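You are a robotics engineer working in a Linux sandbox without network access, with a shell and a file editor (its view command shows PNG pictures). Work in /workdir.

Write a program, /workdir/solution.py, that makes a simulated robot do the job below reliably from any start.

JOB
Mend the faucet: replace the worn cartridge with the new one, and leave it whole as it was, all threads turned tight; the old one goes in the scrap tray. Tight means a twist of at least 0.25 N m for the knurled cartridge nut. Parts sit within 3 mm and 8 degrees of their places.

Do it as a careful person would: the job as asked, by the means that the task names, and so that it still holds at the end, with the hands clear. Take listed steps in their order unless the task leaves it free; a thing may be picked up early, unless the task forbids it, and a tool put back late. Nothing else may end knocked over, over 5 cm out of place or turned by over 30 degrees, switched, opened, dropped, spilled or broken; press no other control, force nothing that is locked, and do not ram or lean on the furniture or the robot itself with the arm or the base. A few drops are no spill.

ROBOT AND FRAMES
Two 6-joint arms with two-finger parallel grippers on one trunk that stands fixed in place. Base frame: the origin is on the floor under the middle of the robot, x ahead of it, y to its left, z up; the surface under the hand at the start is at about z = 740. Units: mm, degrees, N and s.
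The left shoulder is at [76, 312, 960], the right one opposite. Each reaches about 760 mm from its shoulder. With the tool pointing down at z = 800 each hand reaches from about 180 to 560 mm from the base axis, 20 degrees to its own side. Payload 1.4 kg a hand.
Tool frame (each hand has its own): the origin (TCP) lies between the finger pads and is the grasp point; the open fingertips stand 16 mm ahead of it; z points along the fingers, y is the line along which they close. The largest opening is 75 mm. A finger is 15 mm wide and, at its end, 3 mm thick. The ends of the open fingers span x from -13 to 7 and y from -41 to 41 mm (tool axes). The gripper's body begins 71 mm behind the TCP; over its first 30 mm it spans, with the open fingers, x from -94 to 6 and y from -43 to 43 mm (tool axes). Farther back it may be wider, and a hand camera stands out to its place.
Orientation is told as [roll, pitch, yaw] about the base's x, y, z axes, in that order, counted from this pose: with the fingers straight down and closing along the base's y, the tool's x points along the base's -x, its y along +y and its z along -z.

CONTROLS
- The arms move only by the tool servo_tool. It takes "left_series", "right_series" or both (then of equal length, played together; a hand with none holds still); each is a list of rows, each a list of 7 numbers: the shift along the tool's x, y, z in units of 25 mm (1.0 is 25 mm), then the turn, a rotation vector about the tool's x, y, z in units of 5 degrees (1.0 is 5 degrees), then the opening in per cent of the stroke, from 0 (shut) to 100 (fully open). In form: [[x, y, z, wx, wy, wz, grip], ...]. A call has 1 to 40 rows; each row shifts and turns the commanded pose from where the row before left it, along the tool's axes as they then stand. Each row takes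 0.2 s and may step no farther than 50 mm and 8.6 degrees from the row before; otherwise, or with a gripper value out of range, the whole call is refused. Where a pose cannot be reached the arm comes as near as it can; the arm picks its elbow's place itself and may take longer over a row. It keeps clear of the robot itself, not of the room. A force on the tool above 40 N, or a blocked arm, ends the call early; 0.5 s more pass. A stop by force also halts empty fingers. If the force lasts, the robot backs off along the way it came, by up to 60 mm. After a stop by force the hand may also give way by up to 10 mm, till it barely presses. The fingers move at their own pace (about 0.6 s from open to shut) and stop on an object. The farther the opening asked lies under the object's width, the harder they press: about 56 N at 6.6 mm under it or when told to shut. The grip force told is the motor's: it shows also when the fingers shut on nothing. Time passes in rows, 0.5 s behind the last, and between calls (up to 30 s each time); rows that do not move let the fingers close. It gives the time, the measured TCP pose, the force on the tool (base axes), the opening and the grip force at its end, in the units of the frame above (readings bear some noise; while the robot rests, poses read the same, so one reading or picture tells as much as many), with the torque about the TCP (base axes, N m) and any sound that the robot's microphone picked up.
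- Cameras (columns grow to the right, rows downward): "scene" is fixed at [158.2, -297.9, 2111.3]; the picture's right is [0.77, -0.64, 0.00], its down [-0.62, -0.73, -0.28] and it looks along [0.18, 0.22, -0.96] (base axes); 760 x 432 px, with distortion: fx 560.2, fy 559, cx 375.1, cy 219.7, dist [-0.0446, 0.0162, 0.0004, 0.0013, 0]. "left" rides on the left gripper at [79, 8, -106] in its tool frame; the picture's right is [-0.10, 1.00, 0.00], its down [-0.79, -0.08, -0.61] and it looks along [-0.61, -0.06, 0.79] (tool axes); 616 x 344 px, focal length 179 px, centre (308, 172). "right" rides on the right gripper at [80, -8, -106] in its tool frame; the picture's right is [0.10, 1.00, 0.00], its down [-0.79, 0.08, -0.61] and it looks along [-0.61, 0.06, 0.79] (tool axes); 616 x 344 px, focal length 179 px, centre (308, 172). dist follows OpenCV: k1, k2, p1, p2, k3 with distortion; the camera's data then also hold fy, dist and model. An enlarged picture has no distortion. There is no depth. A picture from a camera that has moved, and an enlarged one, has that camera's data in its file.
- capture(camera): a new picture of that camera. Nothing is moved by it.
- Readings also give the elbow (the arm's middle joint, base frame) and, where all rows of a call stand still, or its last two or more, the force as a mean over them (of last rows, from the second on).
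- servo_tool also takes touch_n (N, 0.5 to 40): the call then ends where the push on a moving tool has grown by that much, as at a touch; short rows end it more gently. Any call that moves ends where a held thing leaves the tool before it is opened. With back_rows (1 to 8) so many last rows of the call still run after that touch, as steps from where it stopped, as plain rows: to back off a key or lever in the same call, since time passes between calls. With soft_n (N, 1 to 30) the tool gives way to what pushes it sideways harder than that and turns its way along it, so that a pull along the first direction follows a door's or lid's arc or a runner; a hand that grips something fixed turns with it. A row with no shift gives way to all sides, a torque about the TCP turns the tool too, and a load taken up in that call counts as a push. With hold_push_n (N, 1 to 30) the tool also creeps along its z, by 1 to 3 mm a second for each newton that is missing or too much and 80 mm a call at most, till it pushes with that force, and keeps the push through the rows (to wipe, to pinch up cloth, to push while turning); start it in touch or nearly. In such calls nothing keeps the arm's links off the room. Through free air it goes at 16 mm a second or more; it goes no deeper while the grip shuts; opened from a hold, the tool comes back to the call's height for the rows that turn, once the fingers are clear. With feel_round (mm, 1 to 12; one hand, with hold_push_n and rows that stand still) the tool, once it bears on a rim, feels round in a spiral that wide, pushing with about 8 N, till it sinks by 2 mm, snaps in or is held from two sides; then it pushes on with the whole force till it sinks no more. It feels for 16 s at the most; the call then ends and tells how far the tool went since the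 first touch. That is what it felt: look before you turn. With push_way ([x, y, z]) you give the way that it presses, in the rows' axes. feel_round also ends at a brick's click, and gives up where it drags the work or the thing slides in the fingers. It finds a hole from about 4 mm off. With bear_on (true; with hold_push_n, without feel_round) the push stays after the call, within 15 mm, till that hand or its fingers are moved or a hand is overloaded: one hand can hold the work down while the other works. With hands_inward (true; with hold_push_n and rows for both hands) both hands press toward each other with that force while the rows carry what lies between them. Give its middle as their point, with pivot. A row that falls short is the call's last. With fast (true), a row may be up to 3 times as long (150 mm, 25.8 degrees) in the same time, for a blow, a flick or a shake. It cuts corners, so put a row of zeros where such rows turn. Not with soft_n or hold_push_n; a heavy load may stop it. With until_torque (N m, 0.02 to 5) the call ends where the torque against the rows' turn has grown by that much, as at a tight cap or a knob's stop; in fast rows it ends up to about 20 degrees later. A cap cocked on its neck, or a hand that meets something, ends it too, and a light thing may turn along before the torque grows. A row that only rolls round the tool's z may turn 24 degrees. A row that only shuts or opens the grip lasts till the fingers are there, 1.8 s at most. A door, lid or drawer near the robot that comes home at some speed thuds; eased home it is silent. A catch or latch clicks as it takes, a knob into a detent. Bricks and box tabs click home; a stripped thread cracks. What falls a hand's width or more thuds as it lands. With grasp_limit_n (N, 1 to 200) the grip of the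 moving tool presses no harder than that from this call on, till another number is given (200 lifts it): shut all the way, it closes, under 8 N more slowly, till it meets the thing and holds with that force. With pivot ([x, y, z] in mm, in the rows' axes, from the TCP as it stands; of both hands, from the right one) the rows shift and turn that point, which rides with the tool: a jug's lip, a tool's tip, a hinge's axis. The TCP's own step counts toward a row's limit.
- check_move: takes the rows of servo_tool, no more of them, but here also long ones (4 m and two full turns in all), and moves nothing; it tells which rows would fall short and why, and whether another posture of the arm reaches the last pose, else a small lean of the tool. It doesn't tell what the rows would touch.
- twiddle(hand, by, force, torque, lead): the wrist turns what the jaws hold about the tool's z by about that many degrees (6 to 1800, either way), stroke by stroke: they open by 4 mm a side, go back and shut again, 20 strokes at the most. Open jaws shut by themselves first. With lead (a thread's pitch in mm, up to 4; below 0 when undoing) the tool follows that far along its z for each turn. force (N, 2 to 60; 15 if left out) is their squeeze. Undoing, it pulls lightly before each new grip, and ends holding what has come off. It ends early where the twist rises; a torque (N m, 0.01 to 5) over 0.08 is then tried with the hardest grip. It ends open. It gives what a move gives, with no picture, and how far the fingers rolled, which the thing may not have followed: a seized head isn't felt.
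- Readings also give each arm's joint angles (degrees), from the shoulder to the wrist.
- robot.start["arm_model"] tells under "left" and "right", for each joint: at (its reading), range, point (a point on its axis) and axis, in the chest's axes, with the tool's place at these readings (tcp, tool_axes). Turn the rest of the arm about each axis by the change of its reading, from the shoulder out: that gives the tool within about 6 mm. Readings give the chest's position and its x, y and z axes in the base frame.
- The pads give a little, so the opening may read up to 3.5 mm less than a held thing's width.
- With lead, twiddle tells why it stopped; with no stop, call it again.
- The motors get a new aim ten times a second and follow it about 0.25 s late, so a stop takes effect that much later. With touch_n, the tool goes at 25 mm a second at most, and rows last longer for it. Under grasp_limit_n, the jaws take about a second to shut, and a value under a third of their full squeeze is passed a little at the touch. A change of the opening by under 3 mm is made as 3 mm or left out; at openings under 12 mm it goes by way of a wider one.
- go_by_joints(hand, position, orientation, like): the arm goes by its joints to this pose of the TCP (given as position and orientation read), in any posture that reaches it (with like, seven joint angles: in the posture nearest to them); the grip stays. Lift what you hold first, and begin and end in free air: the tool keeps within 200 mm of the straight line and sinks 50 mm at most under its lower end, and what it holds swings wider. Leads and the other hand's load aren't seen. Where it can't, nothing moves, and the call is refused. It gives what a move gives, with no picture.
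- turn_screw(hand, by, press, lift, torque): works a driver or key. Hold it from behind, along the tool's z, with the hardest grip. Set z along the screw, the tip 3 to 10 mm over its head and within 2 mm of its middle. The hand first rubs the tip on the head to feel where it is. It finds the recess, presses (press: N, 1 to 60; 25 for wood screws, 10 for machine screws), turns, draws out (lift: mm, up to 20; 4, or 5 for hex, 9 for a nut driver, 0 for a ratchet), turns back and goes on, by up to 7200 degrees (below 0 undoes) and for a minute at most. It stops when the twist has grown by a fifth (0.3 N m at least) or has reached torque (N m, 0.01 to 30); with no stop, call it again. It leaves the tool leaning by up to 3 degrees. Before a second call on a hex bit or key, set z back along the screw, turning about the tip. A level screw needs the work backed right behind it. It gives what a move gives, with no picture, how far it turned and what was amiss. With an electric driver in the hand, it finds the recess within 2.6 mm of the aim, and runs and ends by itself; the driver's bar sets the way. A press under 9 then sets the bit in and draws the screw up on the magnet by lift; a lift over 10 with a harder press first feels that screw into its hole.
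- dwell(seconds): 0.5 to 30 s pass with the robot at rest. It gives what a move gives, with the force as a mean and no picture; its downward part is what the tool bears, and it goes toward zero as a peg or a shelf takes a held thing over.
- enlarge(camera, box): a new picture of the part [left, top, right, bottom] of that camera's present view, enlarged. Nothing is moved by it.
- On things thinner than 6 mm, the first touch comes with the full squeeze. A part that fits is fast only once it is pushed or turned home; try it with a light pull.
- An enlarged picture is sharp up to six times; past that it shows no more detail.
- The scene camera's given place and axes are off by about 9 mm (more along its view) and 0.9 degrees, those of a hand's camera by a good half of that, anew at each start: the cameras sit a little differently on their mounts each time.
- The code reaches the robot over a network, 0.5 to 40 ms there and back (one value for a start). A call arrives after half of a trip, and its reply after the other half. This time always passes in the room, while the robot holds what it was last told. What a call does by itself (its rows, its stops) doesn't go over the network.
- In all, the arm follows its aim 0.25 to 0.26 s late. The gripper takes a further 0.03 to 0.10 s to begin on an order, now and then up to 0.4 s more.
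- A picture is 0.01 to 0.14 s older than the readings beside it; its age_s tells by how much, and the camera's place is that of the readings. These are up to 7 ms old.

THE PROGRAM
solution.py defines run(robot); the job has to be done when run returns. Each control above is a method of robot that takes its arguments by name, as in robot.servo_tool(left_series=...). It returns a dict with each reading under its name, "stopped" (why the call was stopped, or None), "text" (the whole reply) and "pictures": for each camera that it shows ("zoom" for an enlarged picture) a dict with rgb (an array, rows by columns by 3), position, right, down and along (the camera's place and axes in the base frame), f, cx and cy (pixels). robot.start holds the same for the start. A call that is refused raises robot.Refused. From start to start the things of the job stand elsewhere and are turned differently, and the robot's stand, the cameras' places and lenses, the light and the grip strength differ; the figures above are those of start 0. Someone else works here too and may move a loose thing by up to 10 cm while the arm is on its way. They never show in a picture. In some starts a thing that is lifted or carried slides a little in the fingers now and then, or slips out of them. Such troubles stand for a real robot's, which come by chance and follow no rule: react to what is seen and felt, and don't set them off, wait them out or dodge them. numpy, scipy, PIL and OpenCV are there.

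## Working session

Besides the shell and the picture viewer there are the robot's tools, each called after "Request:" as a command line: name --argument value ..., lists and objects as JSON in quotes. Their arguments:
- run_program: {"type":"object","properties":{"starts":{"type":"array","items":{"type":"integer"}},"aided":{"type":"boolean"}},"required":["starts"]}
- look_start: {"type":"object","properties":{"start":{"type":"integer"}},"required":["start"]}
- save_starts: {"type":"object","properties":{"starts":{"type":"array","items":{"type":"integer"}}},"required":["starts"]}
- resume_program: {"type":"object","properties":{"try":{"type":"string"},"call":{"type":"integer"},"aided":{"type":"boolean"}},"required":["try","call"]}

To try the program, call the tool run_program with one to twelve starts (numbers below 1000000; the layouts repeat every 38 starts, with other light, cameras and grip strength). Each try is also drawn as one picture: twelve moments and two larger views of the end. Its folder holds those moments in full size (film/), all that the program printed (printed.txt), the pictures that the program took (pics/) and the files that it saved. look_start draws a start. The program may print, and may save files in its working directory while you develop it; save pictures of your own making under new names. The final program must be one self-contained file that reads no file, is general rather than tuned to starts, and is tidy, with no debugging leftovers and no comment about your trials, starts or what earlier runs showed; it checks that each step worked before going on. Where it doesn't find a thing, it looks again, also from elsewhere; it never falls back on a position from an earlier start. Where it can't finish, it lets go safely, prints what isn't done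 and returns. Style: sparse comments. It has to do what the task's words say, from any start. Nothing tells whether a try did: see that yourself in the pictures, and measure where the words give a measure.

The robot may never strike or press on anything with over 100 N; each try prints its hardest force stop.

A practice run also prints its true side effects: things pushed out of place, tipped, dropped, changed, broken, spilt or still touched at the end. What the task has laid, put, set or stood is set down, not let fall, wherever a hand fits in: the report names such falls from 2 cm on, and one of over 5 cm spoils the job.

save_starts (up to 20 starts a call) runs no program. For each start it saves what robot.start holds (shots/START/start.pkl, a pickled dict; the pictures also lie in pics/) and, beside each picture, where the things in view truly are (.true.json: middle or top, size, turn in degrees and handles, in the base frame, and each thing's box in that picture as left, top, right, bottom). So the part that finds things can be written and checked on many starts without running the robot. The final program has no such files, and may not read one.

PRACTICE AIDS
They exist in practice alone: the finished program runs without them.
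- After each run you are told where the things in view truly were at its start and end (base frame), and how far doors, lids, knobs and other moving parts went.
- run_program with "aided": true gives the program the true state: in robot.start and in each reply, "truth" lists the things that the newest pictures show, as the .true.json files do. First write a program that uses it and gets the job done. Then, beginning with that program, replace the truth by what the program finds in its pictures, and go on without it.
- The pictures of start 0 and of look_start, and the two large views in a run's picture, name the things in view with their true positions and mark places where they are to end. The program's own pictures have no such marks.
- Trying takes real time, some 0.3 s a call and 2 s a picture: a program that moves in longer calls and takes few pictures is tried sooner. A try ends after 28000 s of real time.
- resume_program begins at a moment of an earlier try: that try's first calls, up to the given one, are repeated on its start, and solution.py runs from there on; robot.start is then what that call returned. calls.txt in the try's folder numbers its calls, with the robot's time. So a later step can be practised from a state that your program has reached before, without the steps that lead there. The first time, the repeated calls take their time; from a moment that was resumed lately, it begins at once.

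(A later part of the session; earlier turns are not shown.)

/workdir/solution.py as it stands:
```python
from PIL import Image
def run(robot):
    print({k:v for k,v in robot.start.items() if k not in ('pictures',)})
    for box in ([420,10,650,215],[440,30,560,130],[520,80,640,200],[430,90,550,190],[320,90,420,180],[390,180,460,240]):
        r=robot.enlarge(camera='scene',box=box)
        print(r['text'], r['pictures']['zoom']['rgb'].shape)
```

View /workdir/runs/002_start0/pics/001_zoom.png

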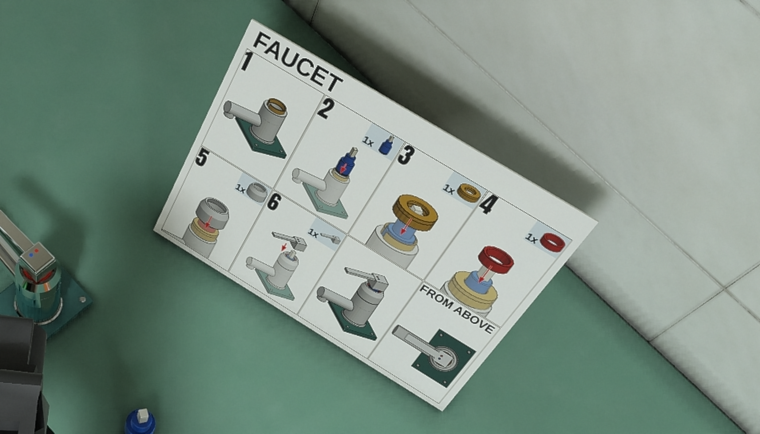

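View /workdir/runs/002_start0/pics/002_zoom.png

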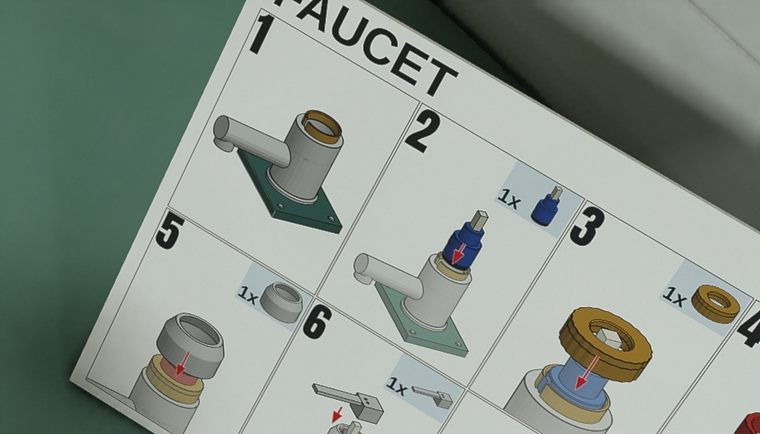

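View /workdir/runs/002_start0/pics/003_zoom.png

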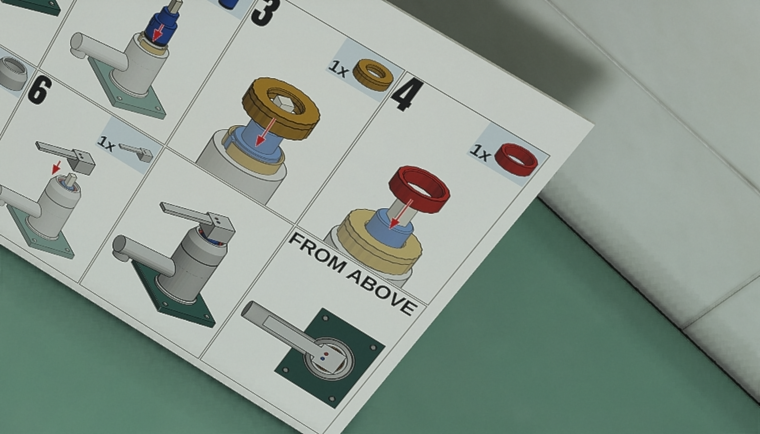

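View /workdir/runs/002_start0/pics/004_zoom.png

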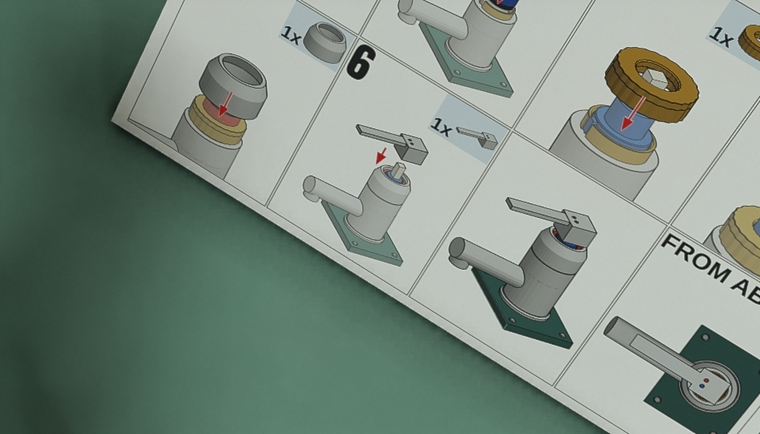

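View /workdir/runs/002_start0/pics/005_zoom.png

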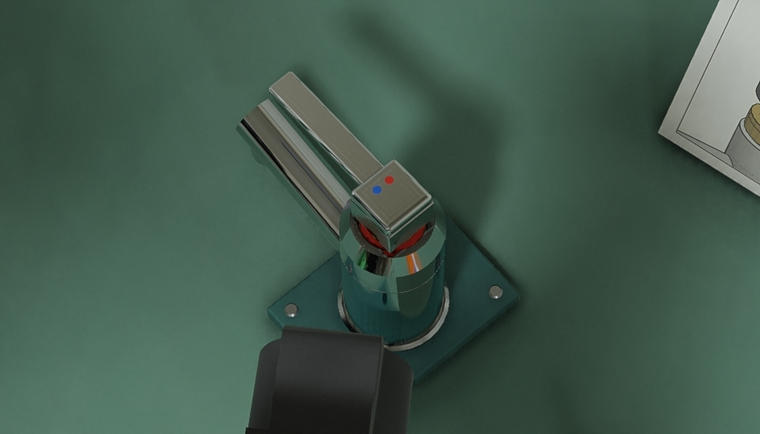

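View /workdir/runs/002_start0/pics/006_zoom.png

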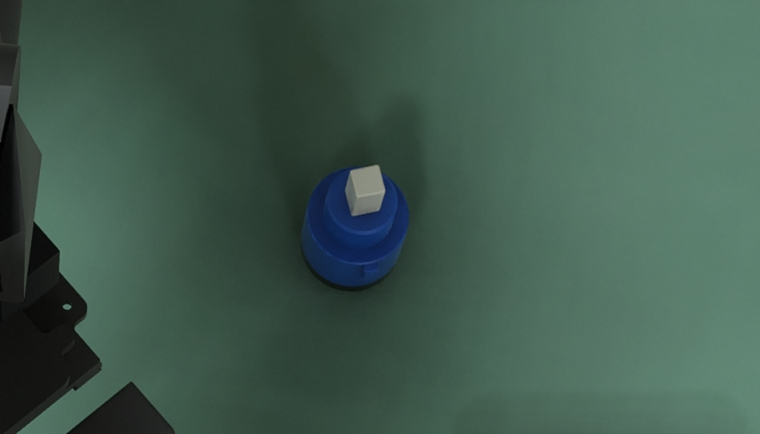

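View /workdir/runs/002_start0/film.png

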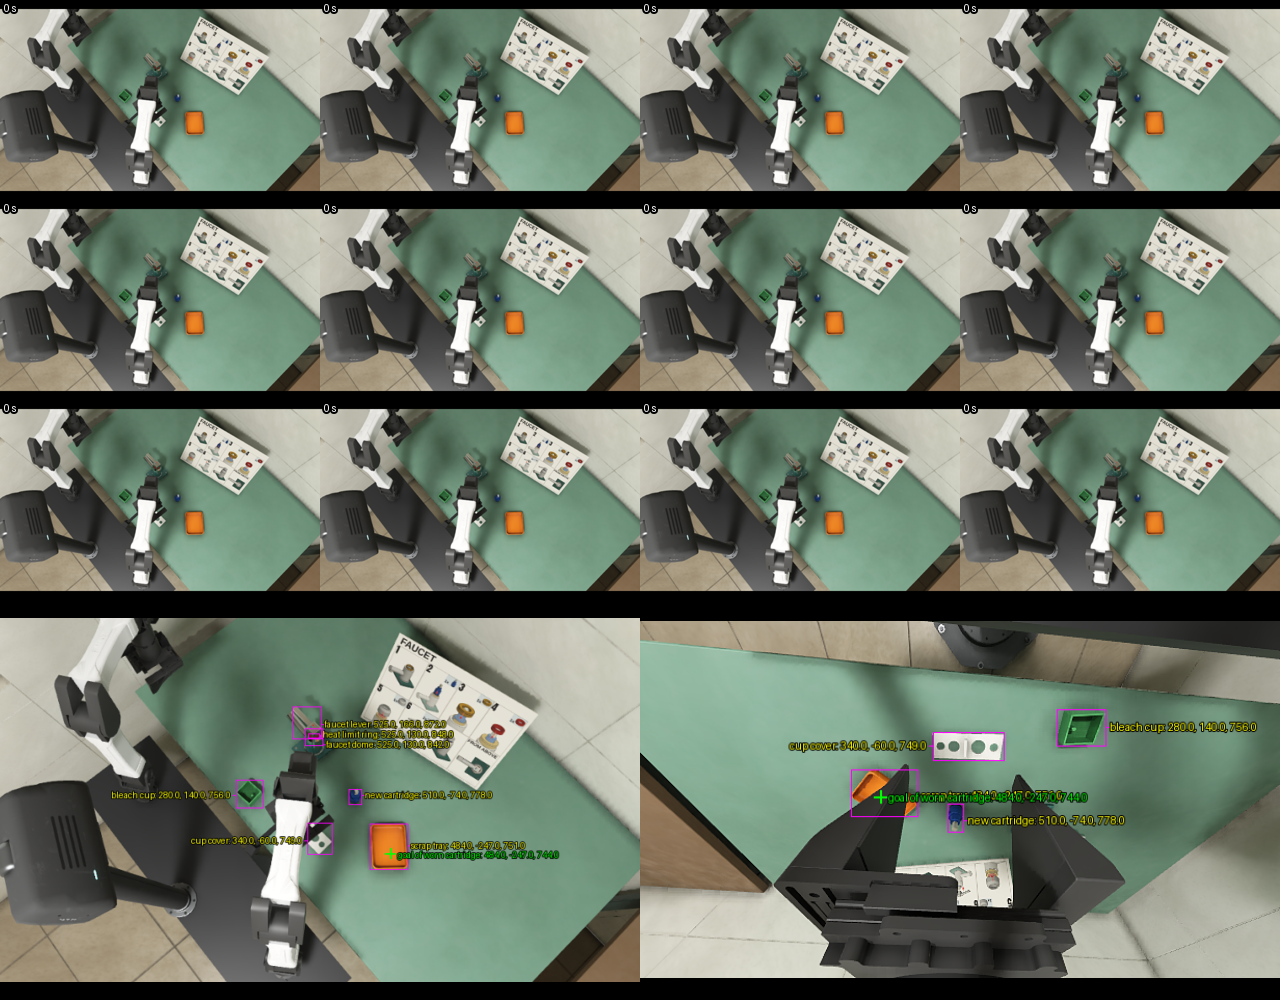

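```bash
cd /workdir; cat > /tmp/a.py <<'E'
import json,pickle,numpy as np
from PIL import Image
ims=[]
for s in range(20):
    d=pickle.load(open(f'shots/{s}/start.pkl','rb'))
    t=json.load(open(f'shots/{s}/pics/000_scene.true.json'))['things']
    print(s, d['left_position'],d['right_position'],d['chest position'], np.round(d['pictures']['scene']['position']),d['pictures']['scene']['rgb'].shape,d['pictures']['scene']['f'],d['pictures']['left']['f'],d['pictures']['right']['f'])
    for x in t:
        if 'centre' in x: print('    ',x['name'],x['centre'],x['size'],x['yaw'],x['tilt'],x['foot_top_z'])
    ims.append(Image.fromarray(d['pictures']['scene']['rgb']))
for k in range(4):
    W=Image.new('RGB',(1520,432*3))
    for i,im in enumerate(ims[k*6:k*6+6]): W.paste(im,((i%2)*760,(i//2)*432))
    W.save(f'/tmp/m{k}.png')
E
python3 /tmp/a.py
```

```text
0 [245.6, 483.2, 1013.5] [262.9, -69.8, 1016.6] [-0.0, 0.2, 960.2] [ 158. -298. 2111.] (432, 760, 3) 560.2 179.1 179.1
     new cartridge [510.0, -74.0, 778.0] [35.0, 38.0, 76.0] -29.0 0 [740.0, 816.0]
     heat limit ring [525.0, 130.0, 848.0] [32.0, 32.0, 11.0] -180.0 0 [843.0, 854.0]
     faucet lever [525.0, 166.0, 872.0] [30.0, 101.0, 24.0] -180.0 3 [858.0, 887.0]
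     faucet dome [525.0, 130.0, 842.0] [53.0, 53.0, 32.0] -180.0 0 [826.0, 858.0]
     cup cover [340.0, -60.0, 749.0] [140.0, 53.0, 18.0] -86.0 0 [740.0, 758.0]
     bleach cup [280.0, 140.0, 756.0] [56.0, 53.0, 32.0] -82.0 0 [740.0, 772.0]
     scrap tray [484.0, -247.0, 751.0] [130.0, 100.0, 22.0] 50.0 0 [740.0, 762.0]
1 [230.0, 350.9, 1014.1] [396.2, -303.1, 888.1] [-0.0, -0.0, 960.0] [ 215.   -0. 1812.] (432, 760, 3) 458.3 179.1 179.1
     new cartridge [460.0, 452.0, 778.0] [35.0, 38.0, 76.0] 113.0 0 [740.0, 816.0]
     heat limit ring [425.0, 330.0, 848.0] [32.0, 32.0, 11.0] -180.0 0 [843.0, 854.0]
     faucet lever [425.0, 366.0, 872.0] [30.0, 101.0, 24.0] -180.0 3 [858.0, 887.0]
     faucet dome [425.0, 330.0, 842.0] [53.0, 53.0, 32.0] -180.0 0 [826.0, 858.0]
     bleach cup [180.0, 340.0, 756.0] [56.0, 53.0, 32.0] -82.0 0 [740.0, 772.0]
     cup cover [240.0, 140.0, 749.0] [140.0, 53.0, 18.0] -86.0 0 [740.0, 758.0]
     scrap tray [407.0, 151.0, 751.0] [130.0, 100.0, 22.0] 171.0 0 [740.0, 762.0]
2 [299.6, 299.7, 1015.2] [398.1, -303.6, 884.8] [0.1, 0.1, 959.9] [ 254. -134. 1739.] (432, 760, 3) 404.7 179.1 179.1
     new cartridge [436.0, 160.0, 778.0] [35.0, 38.0, 76.0] 134.0 0 [740.0, 816.0]
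     faucet lever [525.0, 366.0, 872.0] [30.0, 101.0, 24.0] -180.0 3 [858.0, 887.0]
     faucet dome [525.0, 330.0, 842.0] [53.0, 53.0, 32.0] -180.0 0 [826.0, 858.0]
     bleach cup [280.0, 340.0, 756.0] [56.0, 53.0, 32.0] -82.0 0 [740.0, 772.0]
     scrap tray [525.0, -100.0, 751.0] [130.0, 100.0, 22.0] -90.0 0 [740.0, 762.0]
     cup cover [340.0, 140.0, 749.0] [140.0, 53.0, 18.0] -86.0 0 [740.0, 758.0]
3 [332.7, 278.0, 1015.8] [271.8, -40.0, 1015.8] [0.1, -0.0, 959.8] [ 247.  -75. 1732.] (432, 760, 3) 560.2 179.1 179.1
     new cartridge [650.0, 248.0, 778.0] [35.0, 38.0, 76.0] -97.0 0 [740.0, 816.0]
     heat limit ring [475.0, 180.0, 848.0] [32.0, 32.0, 11.0] -180.0 0 [843.0, 854.0]
     faucet lever [475.0, 216.0, 872.0] [30.0, 101.0, 24.0] -180.0 3 [858.0, 887.0]
     faucet dome [475.0, 180.0, 842.0] [53.0, 53.0, 32.0] -180.0 0 [826.0, 858.0]
     cup cover [290.0, -10.0, 749.0] [140.0, 53.0, 18.0] -86.0 0 [740.0, 758.0]
     bleach cup [230.0, 190.0, 756.0] [56.0, 53.0, 32.0] -82.0 0 [740.0, 772.0]
     scrap tray [511.0, -119.0, 751.0] [130.0, 100.0, 22.0] -82.0 0 [740.0, 762.0]
4 [280.9, 181.5, 1015.0] [256.2, -96.9, 1015.2] [0.2, -0.2, 960.1] [ 237. -118. 1683.] (432, 760, 3) 560.2 179.1 179.1
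     new cartridge [530.0, -61.0, 778.0] [35.0, 38.0, 76.0] -86.0 0 [740.0, 816.0]
     heat limit ring [525.0, 130.0, 848.0] [32.0, 32.0, 11.0] -180.0 0 [843.0, 854.0]
     faucet lever [525.0, 166.0, 872.0] [30.0, 101.0, 24.0] -180.0 3 [858.0, 887.0]
     faucet dome [525.0, 130.0, 842.0] [53.0, 53.0, 32.0] -180.0 0 [826.0, 858.0]
     bleach cup [280.0, 140.0, 756.0] [56.0, 53.0, 32.0] -82.0 0 [740.0, 772.0]
     cup cover [340.0, -60.0, 749.0] [140.0, 53.0, 18.0] -86.0 0 [740.0, 758.0]
     scrap tray [476.0, -176.0, 751.0] [130.0, 100.0, 22.0] -2.0 0 [740.0, 762.0]
5 [282.3, 277.5, 1014.4] [397.2, -301.0, 884.6] [-0.0, -0.0, 959.9] [ 296.  -78. 1756.] (432, 760, 3) 503.3 179.1 179.1
     new cartridge [315.0, 111.0, 778.0] [35.0, 38.0, 76.0] 149.0 0 [740.0, 816.0]
     heat limit ring [425.0, 230.0, 848.0] [32.0, 32.0, 11.0] -180.0 0 [843.0, 854.0]
     faucet lever [425.0, 266.0, 872.0] [30.0, 101.0, 24.0] -180.0 3 [858.0, 887.0]
     faucet dome [425.0, 230.0, 842.0] [53.0, 53.0, 32.0] -180.0 0 [826.0, 858.0]
     bleach cup [180.0, 240.0, 756.0] [56.0, 53.0, 32.0] -82.0 0 [740.0, 772.0]
     scrap tray [453.0, -28.0, 751.0] [130.0, 100.0, 22.0] -166.0 0 [740.0, 762.0]
     cup cover [240.0, 40.0, 749.0] [140.0, 53.0, 18.0] -86.0 0 [740.0, 758.0]
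6 [305.5, 351.2, 1015.5] [397.5, -303.5, 885.0] [-0.0, -0.0, 960.0] [ 148.   47. 1708.] (432, 760, 3) 560.2 179.1 179.1
     new cartridge [540.0, -92.0, 778.0] [35.0, 38.0, 76.0] -47.0 0 [740.0, 816.0]
     heat limit ring [425.0, 230.0, 848.0] [32.0, 32.0, 11.0] -180.0 0 [843.0, 854.0]
     faucet lever [425.0, 266.0, 872.0] [30.0, 101.0, 24.0] -180.0 3 [858.0, 887.0]
     faucet dome [425.0, 230.0, 842.0] [53.0, 53.0, 32.0] -180.0 0 [826.0, 858.0]
     bleach cup [180.0, 240.0, 756.0] [56.0, 53.0, 32.0] -82.0 0 [740.0, 772.0]
     cup cover [240.0, 40.0, 749.0] [140.0, 53.0, 18.0] -86.0 0 [740.0, 758.0]
     scrap tray [478.0, 67.0, 751.0] [130.0, 100.0, 22.0] 72.0 0 [740.0, 762.0]
7 [293.8, 263.4, 1015.0] [276.4, -29.2, 1014.9] [0.1, 0.0, 959.9] [ 271. -139. 1712.] (432, 760, 3) 447.3 179.1 179.1
     new cartridge [522.0, 21.0, 778.0] [35.0, 38.0, 76.0] 77.0 0 [740.0, 816.0]
     heat limit ring [525.0, 230.0, 848.0] [32.0, 32.0, 11.0] -180.0 0 [843.0, 854.0]
     faucet lever [525.0, 266.0, 872.0] [30.0, 101.0, 24.0] -180.0 3 [858.0, 887.0]
     faucet dome [525.0, 230.0, 842.0] [53.0, 53.0, 32.0] -180.0 0 [826.0, 858.0]
     bleach cup [280.0, 240.0, 756.0] [56.0, 53.0, 32.0] -82.0 0 [740.0, 772.0]
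     cup cover [340.0, 40.0, 749.0] [140.0, 53.0, 18.0] -86.0 0 [740.0, 758.0]
     scrap tray [525.0, -200.0, 751.0] [130.0, 100.0, 22.0] -90.0 0 [740.0, 762.0]
8 [220.2, 502.5, 1015.2] [393.4, -299.7, 884.9] [0.0, -0.0, 959.8] [ 136. -107. 1776.] (432, 760, 3) 516.9 179.1 179.1
     new cartridge [566.0, 22.0, 778.0] [35.0, 38.0, 76.0] 76.0 0 [740.0, 816.0]
     heat limit ring [475.0, 180.0, 848.0] [32.0, 32.0, 11.0] -180.0 0 [843.0, 854.0]
     faucet lever [475.0, 216.0, 872.0] [30.0, 101.0, 24.0] -180.0 3 [858.0, 887.0]
     faucet dome [475.0, 180.0, 842.0] [53.0, 53.0, 32.0] -180.0 0 [826.0, 858.0]
     scrap tray [423.0, -181.0, 751.0] [130.0, 100.0, 22.0] 138.0 0 [740.0, 762.0]
     cup cover [290.0, -10.0, 749.0] [140.0, 53.0, 18.0] -86.0 0 [740.0, 758.0]
     bleach cup [230.0, 190.0, 756.0] [56.0, 53.0, 32.0] -82.0 0 [740.0, 772.0]
     leaflet [750.0, -49.0, 873.0] [420.0, 193.0, 265.0] -100.0 0 [740.0, 1005.0]
9 [310.7, 244.8, 1015.3] [397.3, -302.8, 884.7] [-0.1, -0.1, 959.9] [ 196.  -74. 1791.] (432, 760, 3) 491.7 179.1 179.1
     new cartridge [344.0, 254.0, 778.0] [35.0, 38.0, 76.0] -91.0 0 [740.0, 816.0]
     heat limit ring [475.0, 180.0, 848.0] [32.0, 32.0, 11.0] -180.0 0 [843.0, 854.0]
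     faucet lever [475.0, 216.0, 872.0] [30.0, 101.0, 24.0] -180.0 3 [858.0, 887.0]
     faucet dome [475.0, 180.0, 842.0] [53.0, 53.0, 32.0] -180.0 0 [826.0, 858.0]
     scrap tray [487.0, -199.0, 751.0] [130.0, 100.0, 22.0] -179.0 0 [740.0, 762.0]
     bleach cup [230.0, 190.0, 756.0] [56.0, 53.0, 32.0] -82.0 0 [740.0, 772.0]
     cup cover [290.0, -10.0, 749.0] [140.0, 53.0, 18.0] -86.0 0 [740.0, 758.0]
10 [279.5, 179.7, 1015.2] [260.4, -80.3, 1015.4] [0.0, 0.0, 960.2] [ 237. -130. 1721.] (432, 760, 3) 508.5 179.1 179.1
     new cartridge [481.0, 35.0, 778.0] [35.0, 38.0, 76.0] 153.0 0 [740.0, 816.0]
     heat limit ring [525.0, 130.0, 848.0] [32.0, 32.0, 11.0] -180.0 0 [843.0, 854.0]
     faucet lever [525.0, 166.0, 872.0] [30.0, 101.0, 24.0] -180.0 3 [858.0, 887.0]
     faucet dome [525.0, 130.0, 842.0] [53.0, 53.0, 32.0] -180.0 0 [826.0, 858.0]
     bleach cup [280.0, 140.0, 756.0] [56.0, 53.0, 32.0] -82.0 0 [740.0, 772.0]
     cup cover [340.0, -60.0, 749.0] [140.0, 53.0, 18.0] -86.0 0 [740.0, 758.0]
     scrap tray [525.0, -300.0, 751.0] [130.0, 100.0, 22.0] -90.0 0 [740.0, 762.0]
11 [307.5, 248.0, 1013.1] [397.7, -301.0, 885.1] [0.0, -0.0, 960.0] [ 261.  -67. 1721.] (432, 760, 3) 560.2 179.1 179.1
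     new cartridge [518.0, -75.0, 778.0] [35.0, 38.0, 76.0] -143.0 0 [740.0, 816.0]
     heat limit ring [525.0, 230.0, 848.0] [32.0, 32.0, 11.0] -180.0 0 [843.0, 854.0]
     faucet lever [525.0, 266.0, 872.0] [30.0, 101.0, 24.0] -180.0 3 [858.0, 887.0]
     faucet dome [525.0, 230.0, 842.0] [53.0, 53.0, 32.0] -180.0 0 [826.0, 858.0]
     bleach cup [280.0, 240.0, 756.0] [56.0, 53.0, 32.0] -82.0 0 [740.0, 772.0]
     cup cover [340.0, 40.0, 749.0] [140.0, 53.0, 18.0] -86.0 0 [740.0, 758.0]
     scrap tray [493.0, 70.0, 751.0] [130.0, 100.0, 22.0] -94.0 0 [740.0, 762.0]
     leaflet [772.0, -79.0, 873.0] [420.0, 193.0, 265.0] -92.0 0 [740.0, 1005.0]
12 [301.1, 254.4, 1014.6] [398.1, -296.9, 885.3] [0.1, 0.2, 960.0] [ 277. -108. 1704.] (432, 760, 3) 466.3 179.1 179.1
     new cartridge [519.0, 66.0, 778.0] [35.0, 38.0, 76.0] 72.0 0 [740.0, 816.0]
     heat limit ring [525.0, 180.0, 848.0] [32.0, 32.0, 11.0] -180.0 0 [843.0, 854.0]
     faucet lever [525.0, 216.0, 872.0] [30.0, 101.0, 24.0] -180.0 3 [858.0, 887.0]
     faucet dome [525.0, 180.0, 842.0] [53.0, 53.0, 32.0] -180.0 0 [826.0, 858.0]
     scrap tray [475.0, -155.0, 751.0] [130.0, 100.0, 22.0] 176.0 0 [740.0, 762.0]
     bleach cup [280.0, 190.0, 756.0] [56.0, 53.0, 32.0] -82.0 0 [740.0, 772.0]
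     cup cover [340.0, -10.0, 749.0] [140.0, 53.0, 18.0] -86.0 0 [740.0, 758.0]
13 [251.9, 472.8, 1013.9] [255.2, -97.0, 1015.2] [0.1, -0.0, 960.1] [ 153.  427. 2142.] (432, 760, 3) 560.2 179.1 179.1
     new cartridge [331.0, -205.0, 778.0] [35.0, 38.0, 76.0] -30.0 0 [740.0, 816.0]
     faucet lever [475.0, 166.0, 872.0] [30.0, 101.0, 24.0] -180.0 3 [858.0, 887.0]
     faucet dome [475.0, 130.0, 842.0] [53.0, 53.0, 32.0] -180.0 0 [826.0, 858.0]
     cup cover [290.0, -60.0, 749.0] [140.0, 53.0, 18.0] -86.0 0 [740.0, 758.0]
     bleach cup [230.0, 140.0, 756.0] [56.0, 53.0, 32.0] -82.0 0 [740.0, 772.0]
     scrap tray [475.0, -300.0, 751.0] [130.0, 100.0, 22.0] -90.0 0 [740.0, 762.0]
14 [323.4, 227.7, 1015.5] [271.9, -34.9, 1015.1] [0.1, 0.0, 960.0] [ 232. -133. 1708.] (432, 760, 3) 486.0 179.1 179.1
     new cartridge [645.0, 97.0, 778.0] [35.0, 38.0, 76.0] 21.0 0 [740.0, 816.0]
     heat limit ring [525.0, 180.0, 848.0] [32.0, 32.0, 11.0] -180.0 0 [843.0, 854.0]
     faucet lever [525.0, 216.0, 872.0] [30.0, 101.0, 24.0] -180.0 3 [858.0, 887.0]
     faucet dome [525.0, 180.0, 842.0] [53.0, 53.0, 32.0] -180.0 0 [826.0, 858.0]
     bleach cup [280.0, 190.0, 756.0] [56.0, 53.0, 32.0] -82.0 0 [740.0, 772.0]
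     cup cover [340.0, -10.0, 749.0] [140.0, 53.0, 18.0] -86.0 0 [740.0, 758.0]
     scrap tray [525.0, -250.0, 751.0] [130.0, 100.0, 22.0] -90.0 0 [740.0, 762.0]
15 [298.1, 333.6, 1015.4] [394.1, -301.9, 885.0] [-0.2, -0.1, 960.2] [ -76. -249. 1603.] (432, 760, 3) 560.2 179.1 179.1
     new cartridge [325.0, 223.0, 778.0] [35.0, 38.0, 76.0] 69.0 0 [740.0, 816.0]
     heat limit ring [425.0, 280.0, 848.0] [32.0, 32.0, 11.0] -180.0 0 [843.0, 854.0]
     faucet lever [425.0, 316.0, 872.0] [30.0, 101.0, 24.0] -180.0 3 [858.0, 887.0]
     faucet dome [425.0, 280.0, 842.0] [53.0, 53.0, 32.0] -180.0 0 [826.0, 858.0]
     worn cartridge [425.0, 281.0, 840.0] [35.0, 38.0, 76.0] -180.0 0 [802.0, 878.0]
     bleach cup [180.0, 290.0, 756.0] [56.0, 53.0, 32.0] -82.0 0 [740.0, 772.0]
     cup cover [240.0, 90.0, 749.0] [140.0, 53.0, 18.0] -86.0 0 [740.0, 758.0]
     scrap tray [445.0, 116.0, 751.0] [130.0, 100.0, 22.0] 68.0 0 [740.0, 762.0]
16 [298.5, 346.4, 1015.5] [396.9, -303.8, 884.8] [0.0, 0.0, 960.1] [-148. -884. 2042.] (432, 760, 3) 560.2 179.1 179.1
     new cartridge [523.0, 167.0, 778.0] [35.0, 38.0, 76.0] -65.0 0 [740.0, 816.0]
     faucet lever [475.0, 316.0, 872.0] [30.0, 101.0, 24.0] -180.0 3 [858.0, 887.0]
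     faucet dome [475.0, 280.0, 842.0] [53.0, 53.0, 32.0] -180.0 0 [826.0, 858.0]
     scrap tray [475.0, -150.0, 751.0] [130.0, 100.0, 22.0] -90.0 0 [740.0, 762.0]
     bleach cup [230.0, 290.0, 756.0] [56.0, 53.0, 32.0] -82.0 0 [740.0, 772.0]
     cup cover [290.0, 90.0, 749.0] [140.0, 53.0, 18.0] -86.0 0 [740.0, 758.0]
17 [268.1, 290.2, 1014.1] [397.2, -297.0, 885.3] [0.1, -0.1, 960.0] [ 189.  452. 2081.] (432, 760, 3) 560.2 179.1 179.1
     new cartridge [558.0, 131.0, 778.0] [35.0, 38.0, 76.0] -139.0 0 [740.0, 816.0]
     faucet lever [475.0, 316.0, 872.0] [30.0, 101.0, 24.0] -180.0 3 [858.0, 887.0]
     faucet dome [475.0, 280.0, 842.0] [53.0, 53.0, 32.0] -180.0 0 [826.0, 858.0]
     bleach cup [230.0, 290.0, 756.0] [56.0, 53.0, 32.0] -82.0 0 [740.0, 772.0]
     cup cover [290.0, 90.0, 749.0] [140.0, 53.0, 18.0] -86.0 0 [740.0, 758.0]
     scrap tray [432.0, 21.0, 751.0] [130.0, 100.0, 22.0] 138.0 0 [740.0, 762.0]
18 [263.5, 343.9, 1014.5] [393.9, -303.9, 885.1] [-0.1, 0.1, 959.9] [  72.  -82. 2119.] (432, 760, 3) 560.2 179.1 179.1
     new cartridge [590.0, 150.0, 778.0] [35.0, 38.0, 76.0] -5.0 0 [740.0, 816.0]
     faucet lever [475.0, 366.0, 872.0] [30.0, 101.0, 24.0] -180.0 3 [858.0, 887.0]
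     faucet dome [475.0, 330.0, 842.0] [53.0, 53.0, 32.0] -180.0 0 [826.0, 858.0]
     bleach cup [230.0, 340.0, 756.0] [56.0, 53.0, 32.0] -82.0 0 [740.0, 772.0]
     scrap tray [413.0, 216.0, 751.0] [130.0, 100.0, 22.0] -22.0 0 [740.0, 762.0]
     cup cover [290.0, 140.0, 749.0] [140.0, 53.0, 18.0] -86.0 0 [740.0, 758.0]
19 [214.6, 507.0, 1013.7] [268.2, -45.7, 1016.6] [0.0, 0.1, 960.0] [ 179.  370. 1818.] (432, 760, 3) 557.9 179.1 179.1
     new cartridge [477.0, -20.0, 778.0] [35.0, 38.0, 76.0] -36.0 0 [740.0, 816.0]
     heat limit ring [425.0, 180.0, 848.0] [32.0, 32.0, 11.0] -180.0 0 [843.0, 854.0]
     faucet lever [425.0, 216.0, 872.0] [30.0, 101.0, 24.0] -180.0 3 [858.0, 887.0]
     faucet dome [425.0, 180.0, 842.0] [53.0, 53.0, 32.0] -180.0 0 [826.0, 858.0]
     worn cartridge [425.0, 181.0, 840.0] [35.0, 38.0, 76.0] -180.0 0 [802.0, 878.0]
     cup cover [240.0, -10.0, 749.0] [140.0, 53.0, 18.0] -86.0 0 [740.0, 758.0]
     scrap tray [347.0, -156.0, 751.0] [130.0, 100.0, 22.0] -11.0 0 [740.0, 762.0]
     bleach cup [180.0, 190.0, 756.0] [56.0, 53.0, 32.0] -82.0 0 [740.0, 772.0]
```

View /tmp/m0.png

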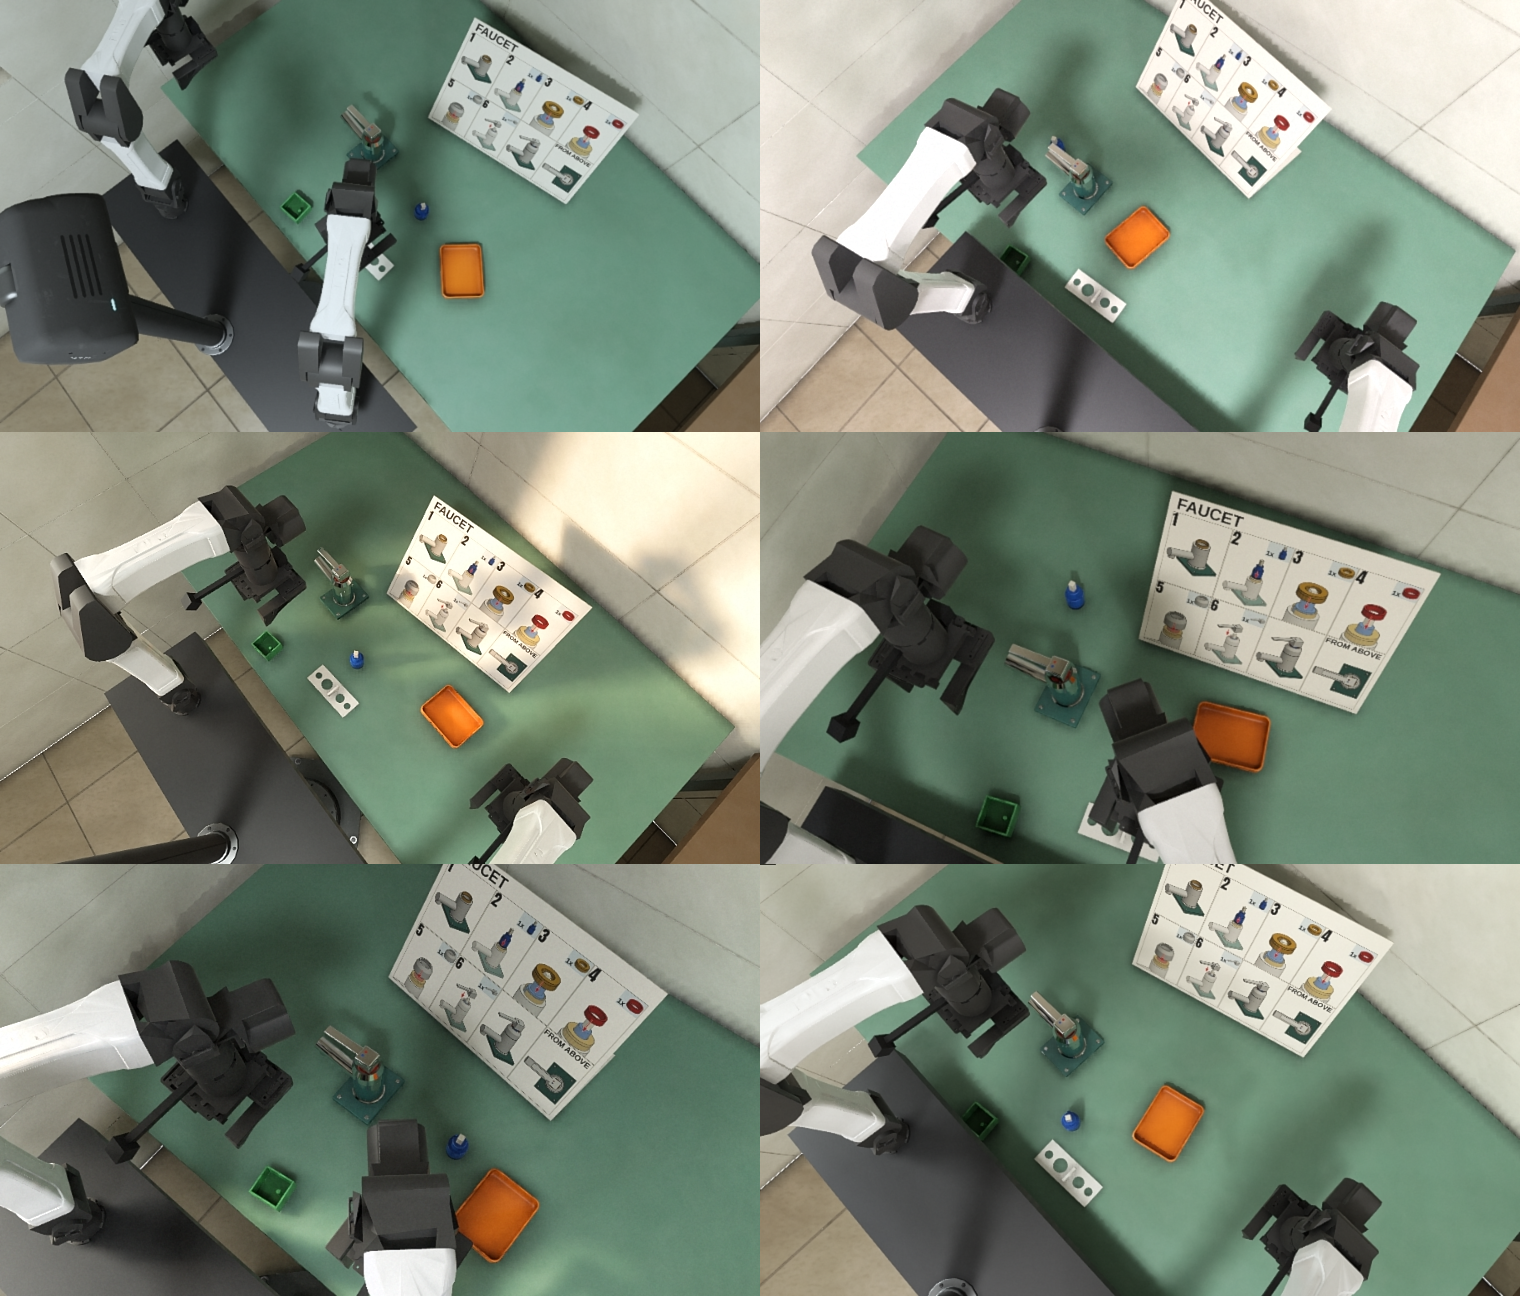

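View /tmp/m2.png

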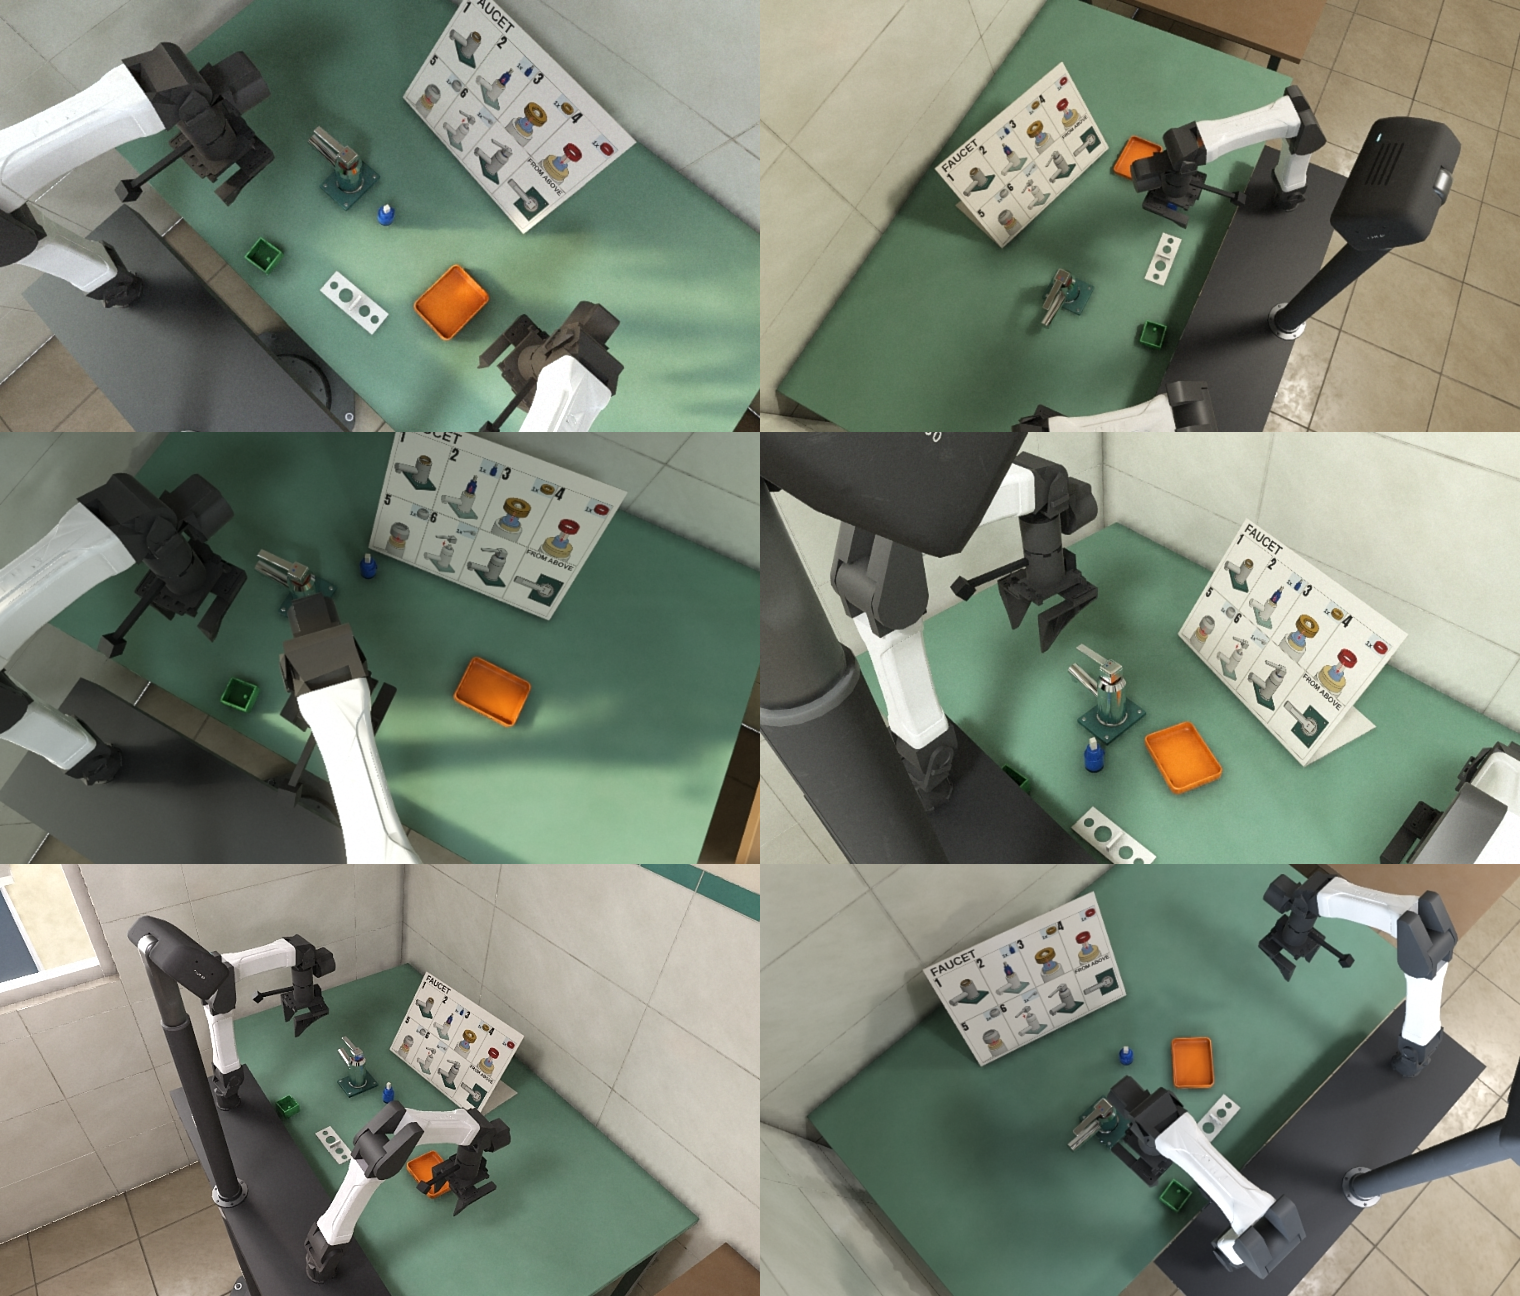

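```bash
mkdir -p /workdir/dev; cd /workdir; cat > dev/base0.py <<'E'
import numpy as np, time, pickle
from scipy.spatial.transform import Rotation as Rot
np.set_printoptions(precision=2, suppress=True, linewidth=200)
DOWN=np.diag([-1.,1.,-1.])
def ori(rpy): return Rot.from_euler('xyz',rpy,degrees=True).as_matrix()@DOWN
def rpy(R): return Rot.from_matrix(R@DOWN.T).as_euler('xyz',degrees=True)
class Arm:
    def __init__(s,robot,side):
        s.r=robot; s.side=side; s.take(robot.start); s.cp=s.p.copy(); s.cR=s.R.copy(); s.g=100 if s.w>73 else 0
    def take(s,d):
        s.last=d
        s.p=np.array(d[s.side+'_position'],float); s.R=ori(d[s.side+'_orientation']); s.w=d[s.side+'_grip_width']
        s.f=np.array(d[s.side+'_wrist_force']); s.t=np.array(d[s.side+'_torque']); s.q=np.array(d[s.side+'_joint angles'])
    def rows(s,p,R,g=None,step=30,astep=6):
        g=s.g if g is None else g
        dv=Rot.from_matrix(s.cR.T@R).as_rotvec(degrees=True); dp=np.array(p)-s.cp
        n=int(max(1,np.ceil(np.linalg.norm(dp)/step),np.ceil(np.linalg.norm(dv)/astep)))
        out=[]
        for i in range(n):
            Ri=s.cR@Rot.from_rotvec(dv*i/n,degrees=True).as_matrix()
            out.append([*map(float,Ri.T@dp/n/25),*map(float,dv/n/5),float(g)])
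        return out
    def go(s,p,R=None,g=None,step=30,astep=6,pad=0,**kw):
        R=s.cR if R is None else R
        rows=s.rows(p,R,g,step,astep)
        if g is not None: s.g=g
        rows+= [[0,0,0,0,0,0,float(s.g)]]*pad
        while rows:
            d=s.r.servo_tool(**{s.side+'_series':rows[:40]},**kw); rows=rows[40:]
            if d['stopped']: break
        s.take(d); s.cp=np.array(p,float); s.cR=R
        s.show()
        return d
    def show(s,tag=''):
        d=s.last
        print(tag,'t',d['time_s'],'cmd',s.cp,rpy(s.cR),'at',s.p,rpy(s.R),'F',s.f,'T',s.t,'w',s.w,d[s.side+'_gripper_force'],d['stopped'])
E
cat dev/base0.py > solution.py; cat >> solution.py <<'E'
def run(robot):
    L=Arm(robot,'left')
    t0=time.time()
    d=L.go([400,250,1000],ori([0,0,0]))
    print(time.time()-t0, d.keys(), d['text'], list(d['pictures']))
    for i in range(3):
        L.go(L.cp)
    for dx in (1,1,1,1,1,1,-1,-1,-1,-1,-1,-1,-1,-1):
        L.go(L.cp+[dx,0,0])
    for dx in (1,1,1,1,1,1,-1,-1,-1,-1,-1,-1,-1,-1):
        L.go(L.cp+[0,dx,0])
    for dx in (1,1,1,1,1,1,-1,-1,-1,-1,-1,-1,-1,-1):
        L.go(L.cp+[0,0,dx])
    L.go([500,130,950],ori([0,0,0]))
    d=robot.capture(camera='left'); print(d['text'], d.keys())
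    d=robot.enlarge(camera='left',box=[220,70,400,170]); print(d['text'], d.keys(), {k:v for k,v in d['pictures']['zoom'].items() if k!='rgb'})
    L.go([450,130,850],ori([0,0,0]))
    d=robot.capture(camera='left')
    d=robot.enlarge(camera='left',box=[200,120,416,260])
    print(time.time()-t0)
E
```

```text
(no output)
```

Request:
run_program --starts '[0]' --aided true

```text
start 0: the program ran to its end; ended at 38 s after 52 calls; force stops 0; side effects: none; picture: runs/003_start0/film.png
truly, at the start (base frame, mm): new cartridge middle [510.0, -74.0, 778.0], turned -29.0 degrees; heat limit ring middle [525.0, 130.0, 848.0], turned -180.0 degrees; faucet lever middle [525.0, 166.0, 872.0], turned -180.0 degrees; faucet dome middle [525.0, 130.0, 842.0], turned -180.0 degrees; scrap tray top [484.0, -247.0, 744.0], turned 50.0 degrees; cup cover middle [340.0, -60.0, 749.0], turned -86.0 degrees; bleach cup middle [280.0, 140.0, 756.0], turned -82.0 degrees; scrap tray middle [484.0, -247.0, 751.0], turned 50.0 degrees
truly, at the end (base frame, mm): new cartridge middle [510.0, -74.0, 778.0], turned -29.0 degrees; heat limit ring middle [525.0, 130.0, 848.0], turned -180.0 degrees; faucet lever middle [525.0, 166.0, 872.0], turned -180.0 degrees; faucet dome middle [525.0, 130.0, 842.0], turned -180.0 degrees; worn cartridge middle [525.0, 131.0, 840.0], turned -180.0 degrees; scrap tray top [484.0, -247.0, 744.0], turned 50.0 degrees; bleach cup middle [280.0, 140.0, 756.0], turned -82.0 degrees; cup cover middle [340.0, -60.0, 749.0], turned -86.0 degrees; scrap tray middle [484.0, -247.0, 751.0], turned 50.0 degrees
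8. 1002.] [0. 0. 0.] at [396.8 249.3 997.3] [ 0.2  0.6 -0. ] F [ 1.7  0.7 -0.2] T [ 0.    0.04 -0.05] w 75.0 0.0 None
 t 27.7 cmd [ 398.  248. 1003.] [0. 0. 0.] at [397.1 249.2 999.2] [ 0.2  0.5 -0. ] F [-4.2  1.8 -4. ] T [ 0.01 -0.07 -0.04] w 75.0 0.0 None
 t 28.4 cmd [ 398.  248. 1004.] [0. 0. 0.] at [397.3 249.2 999.3] [0.1 0.4 0. ] F [-0.4  0.2 -0.8] T [ 0.01 -0.06  0.  ] w 75.0 0.1 None
 t 29.1 cmd [ 398.  248. 1005.] [0. 0. 0.] at [ 397.4  249.  1002.7] [0.1 0.3 0. ] F [-2.8  1.4 -3.1] T [-0.03 -0.01 -0.02] w 75.0 0.0 None
 t 29.9 cmd [ 398.  248. 1006.] [0. 0. 0.] at [ 398.3  249.1 1004.1] [ 0.1 -0.1  0.1] F [-1.9  0.1 -1.5] T [-0.02 -0.04 -0.03] w 75.0 0.0 None
 t 30.6 cmd [ 398.  248. 1005.] [0. 0. 0.] at [ 398.7  248.8 1004.1] [ 0.1 -0.2  0.1] F [1.4 0.1 0.3] T [ 0.   -0.04 -0.05] w 75.0 0.0 None
 t 31.3 cmd [ 398.  248. 1004.] [0. 0. 0.] at [ 399.1  249.3 1003.7] [ 0.1 -0.2  0.1] F [ 1.3 -1.   1.5] T [-0.01  0.03  0.01] w 75.0 0.2 None
 t 32.1 cmd [ 398.  248. 1003.] [0. 0. 0.] at [ 399.1  248.8 1003.9] [ 0.1 -0.2  0.1] F [1.4 0.  1.5] T [ 0.01  0.01 -0.06] w 75.0 0.0 None
 t 32.8 cmd [ 398.  248. 1002.] [0. 0. 0.] at [ 399.   248.9 1003.3] [ 0.1 -0.2  0.1] F [2.2 0.3 1.2] T [0.01 0.   0.01] w 75.0 0.1 None
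 t 33.6 cmd [ 398.  248. 1001.] [0. 0. 0.] at [ 398.4  248.9 1001.8] [0.1 0.  0.1] F [ 3.1 -0.7  2.5] T [-0.01  0.01  0.  ] w 75.0 0.2 None
 t 34.3 cmd [ 398.  248. 1000.] [0. 0. 0.] at [ 398.6  249.4 1001.2] [0.1 0.  0.1] F [ 5.8 -0.6  2.2] T [ 0.    0.06 -0.02] w 75.0 0.0 None
 t 35.0 cmd [398. 248. 999.] [0. 0. 0.] at [397.7 249.1 998.9] [0.1 0.3 0.1] F [ 2.6 -0.8  1.1] T [0.01 0.04 0.  ] w 75.0 0.0 None
 t 35.8 cmd [398. 248. 998.] [0. 0. 0.] at [397.1 248.9 997.5] [0.1 0.5 0.1] F [ 3.5 -0.7  1.4] T [-0.05  0.11 -0.02] w 75.0 0.1 None
 t 36.9 cmd [500. 130. 950.] [0. 0. 0.] at [439.6 204.2 978.9] [-0.4 -1.5  0. ] F [-6.7  1.9 -2.5] T [-0.01 -0.09 -0.05] w 75.0 0.0 None
taken dict_keys(['stopped', 'text', 'taken', 'truth', 'pictures'])
3.42 times; it has an f, cx and cy of its own dict_keys(['stopped', 'text', '3.42 times; it has an f, cx and cy of its own', 'truth', 'pictures']) {'position': array([ 356.8,  212.6, 1083.2]), 'right': array([ 0.1,  1. , -0. ]), 'down': array([ 0.77, -0.07,  0.63]), 'along': array([ 0.63, -0.06, -0.77]), 'f': 612.8, 'cx': 301.2, 'cy': 350.0, 'age_s': 0.016}
 t 38.3 cmd [450. 130. 850.] [0. 0. 0.] at [388.6 204.4 875.9] [0.1 0.4 0.1] F [ 6.4 -0.2 -0.4] T [ 0.    0.05 -0.02] w 75.0 0.0 None
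23.073224782943726
```

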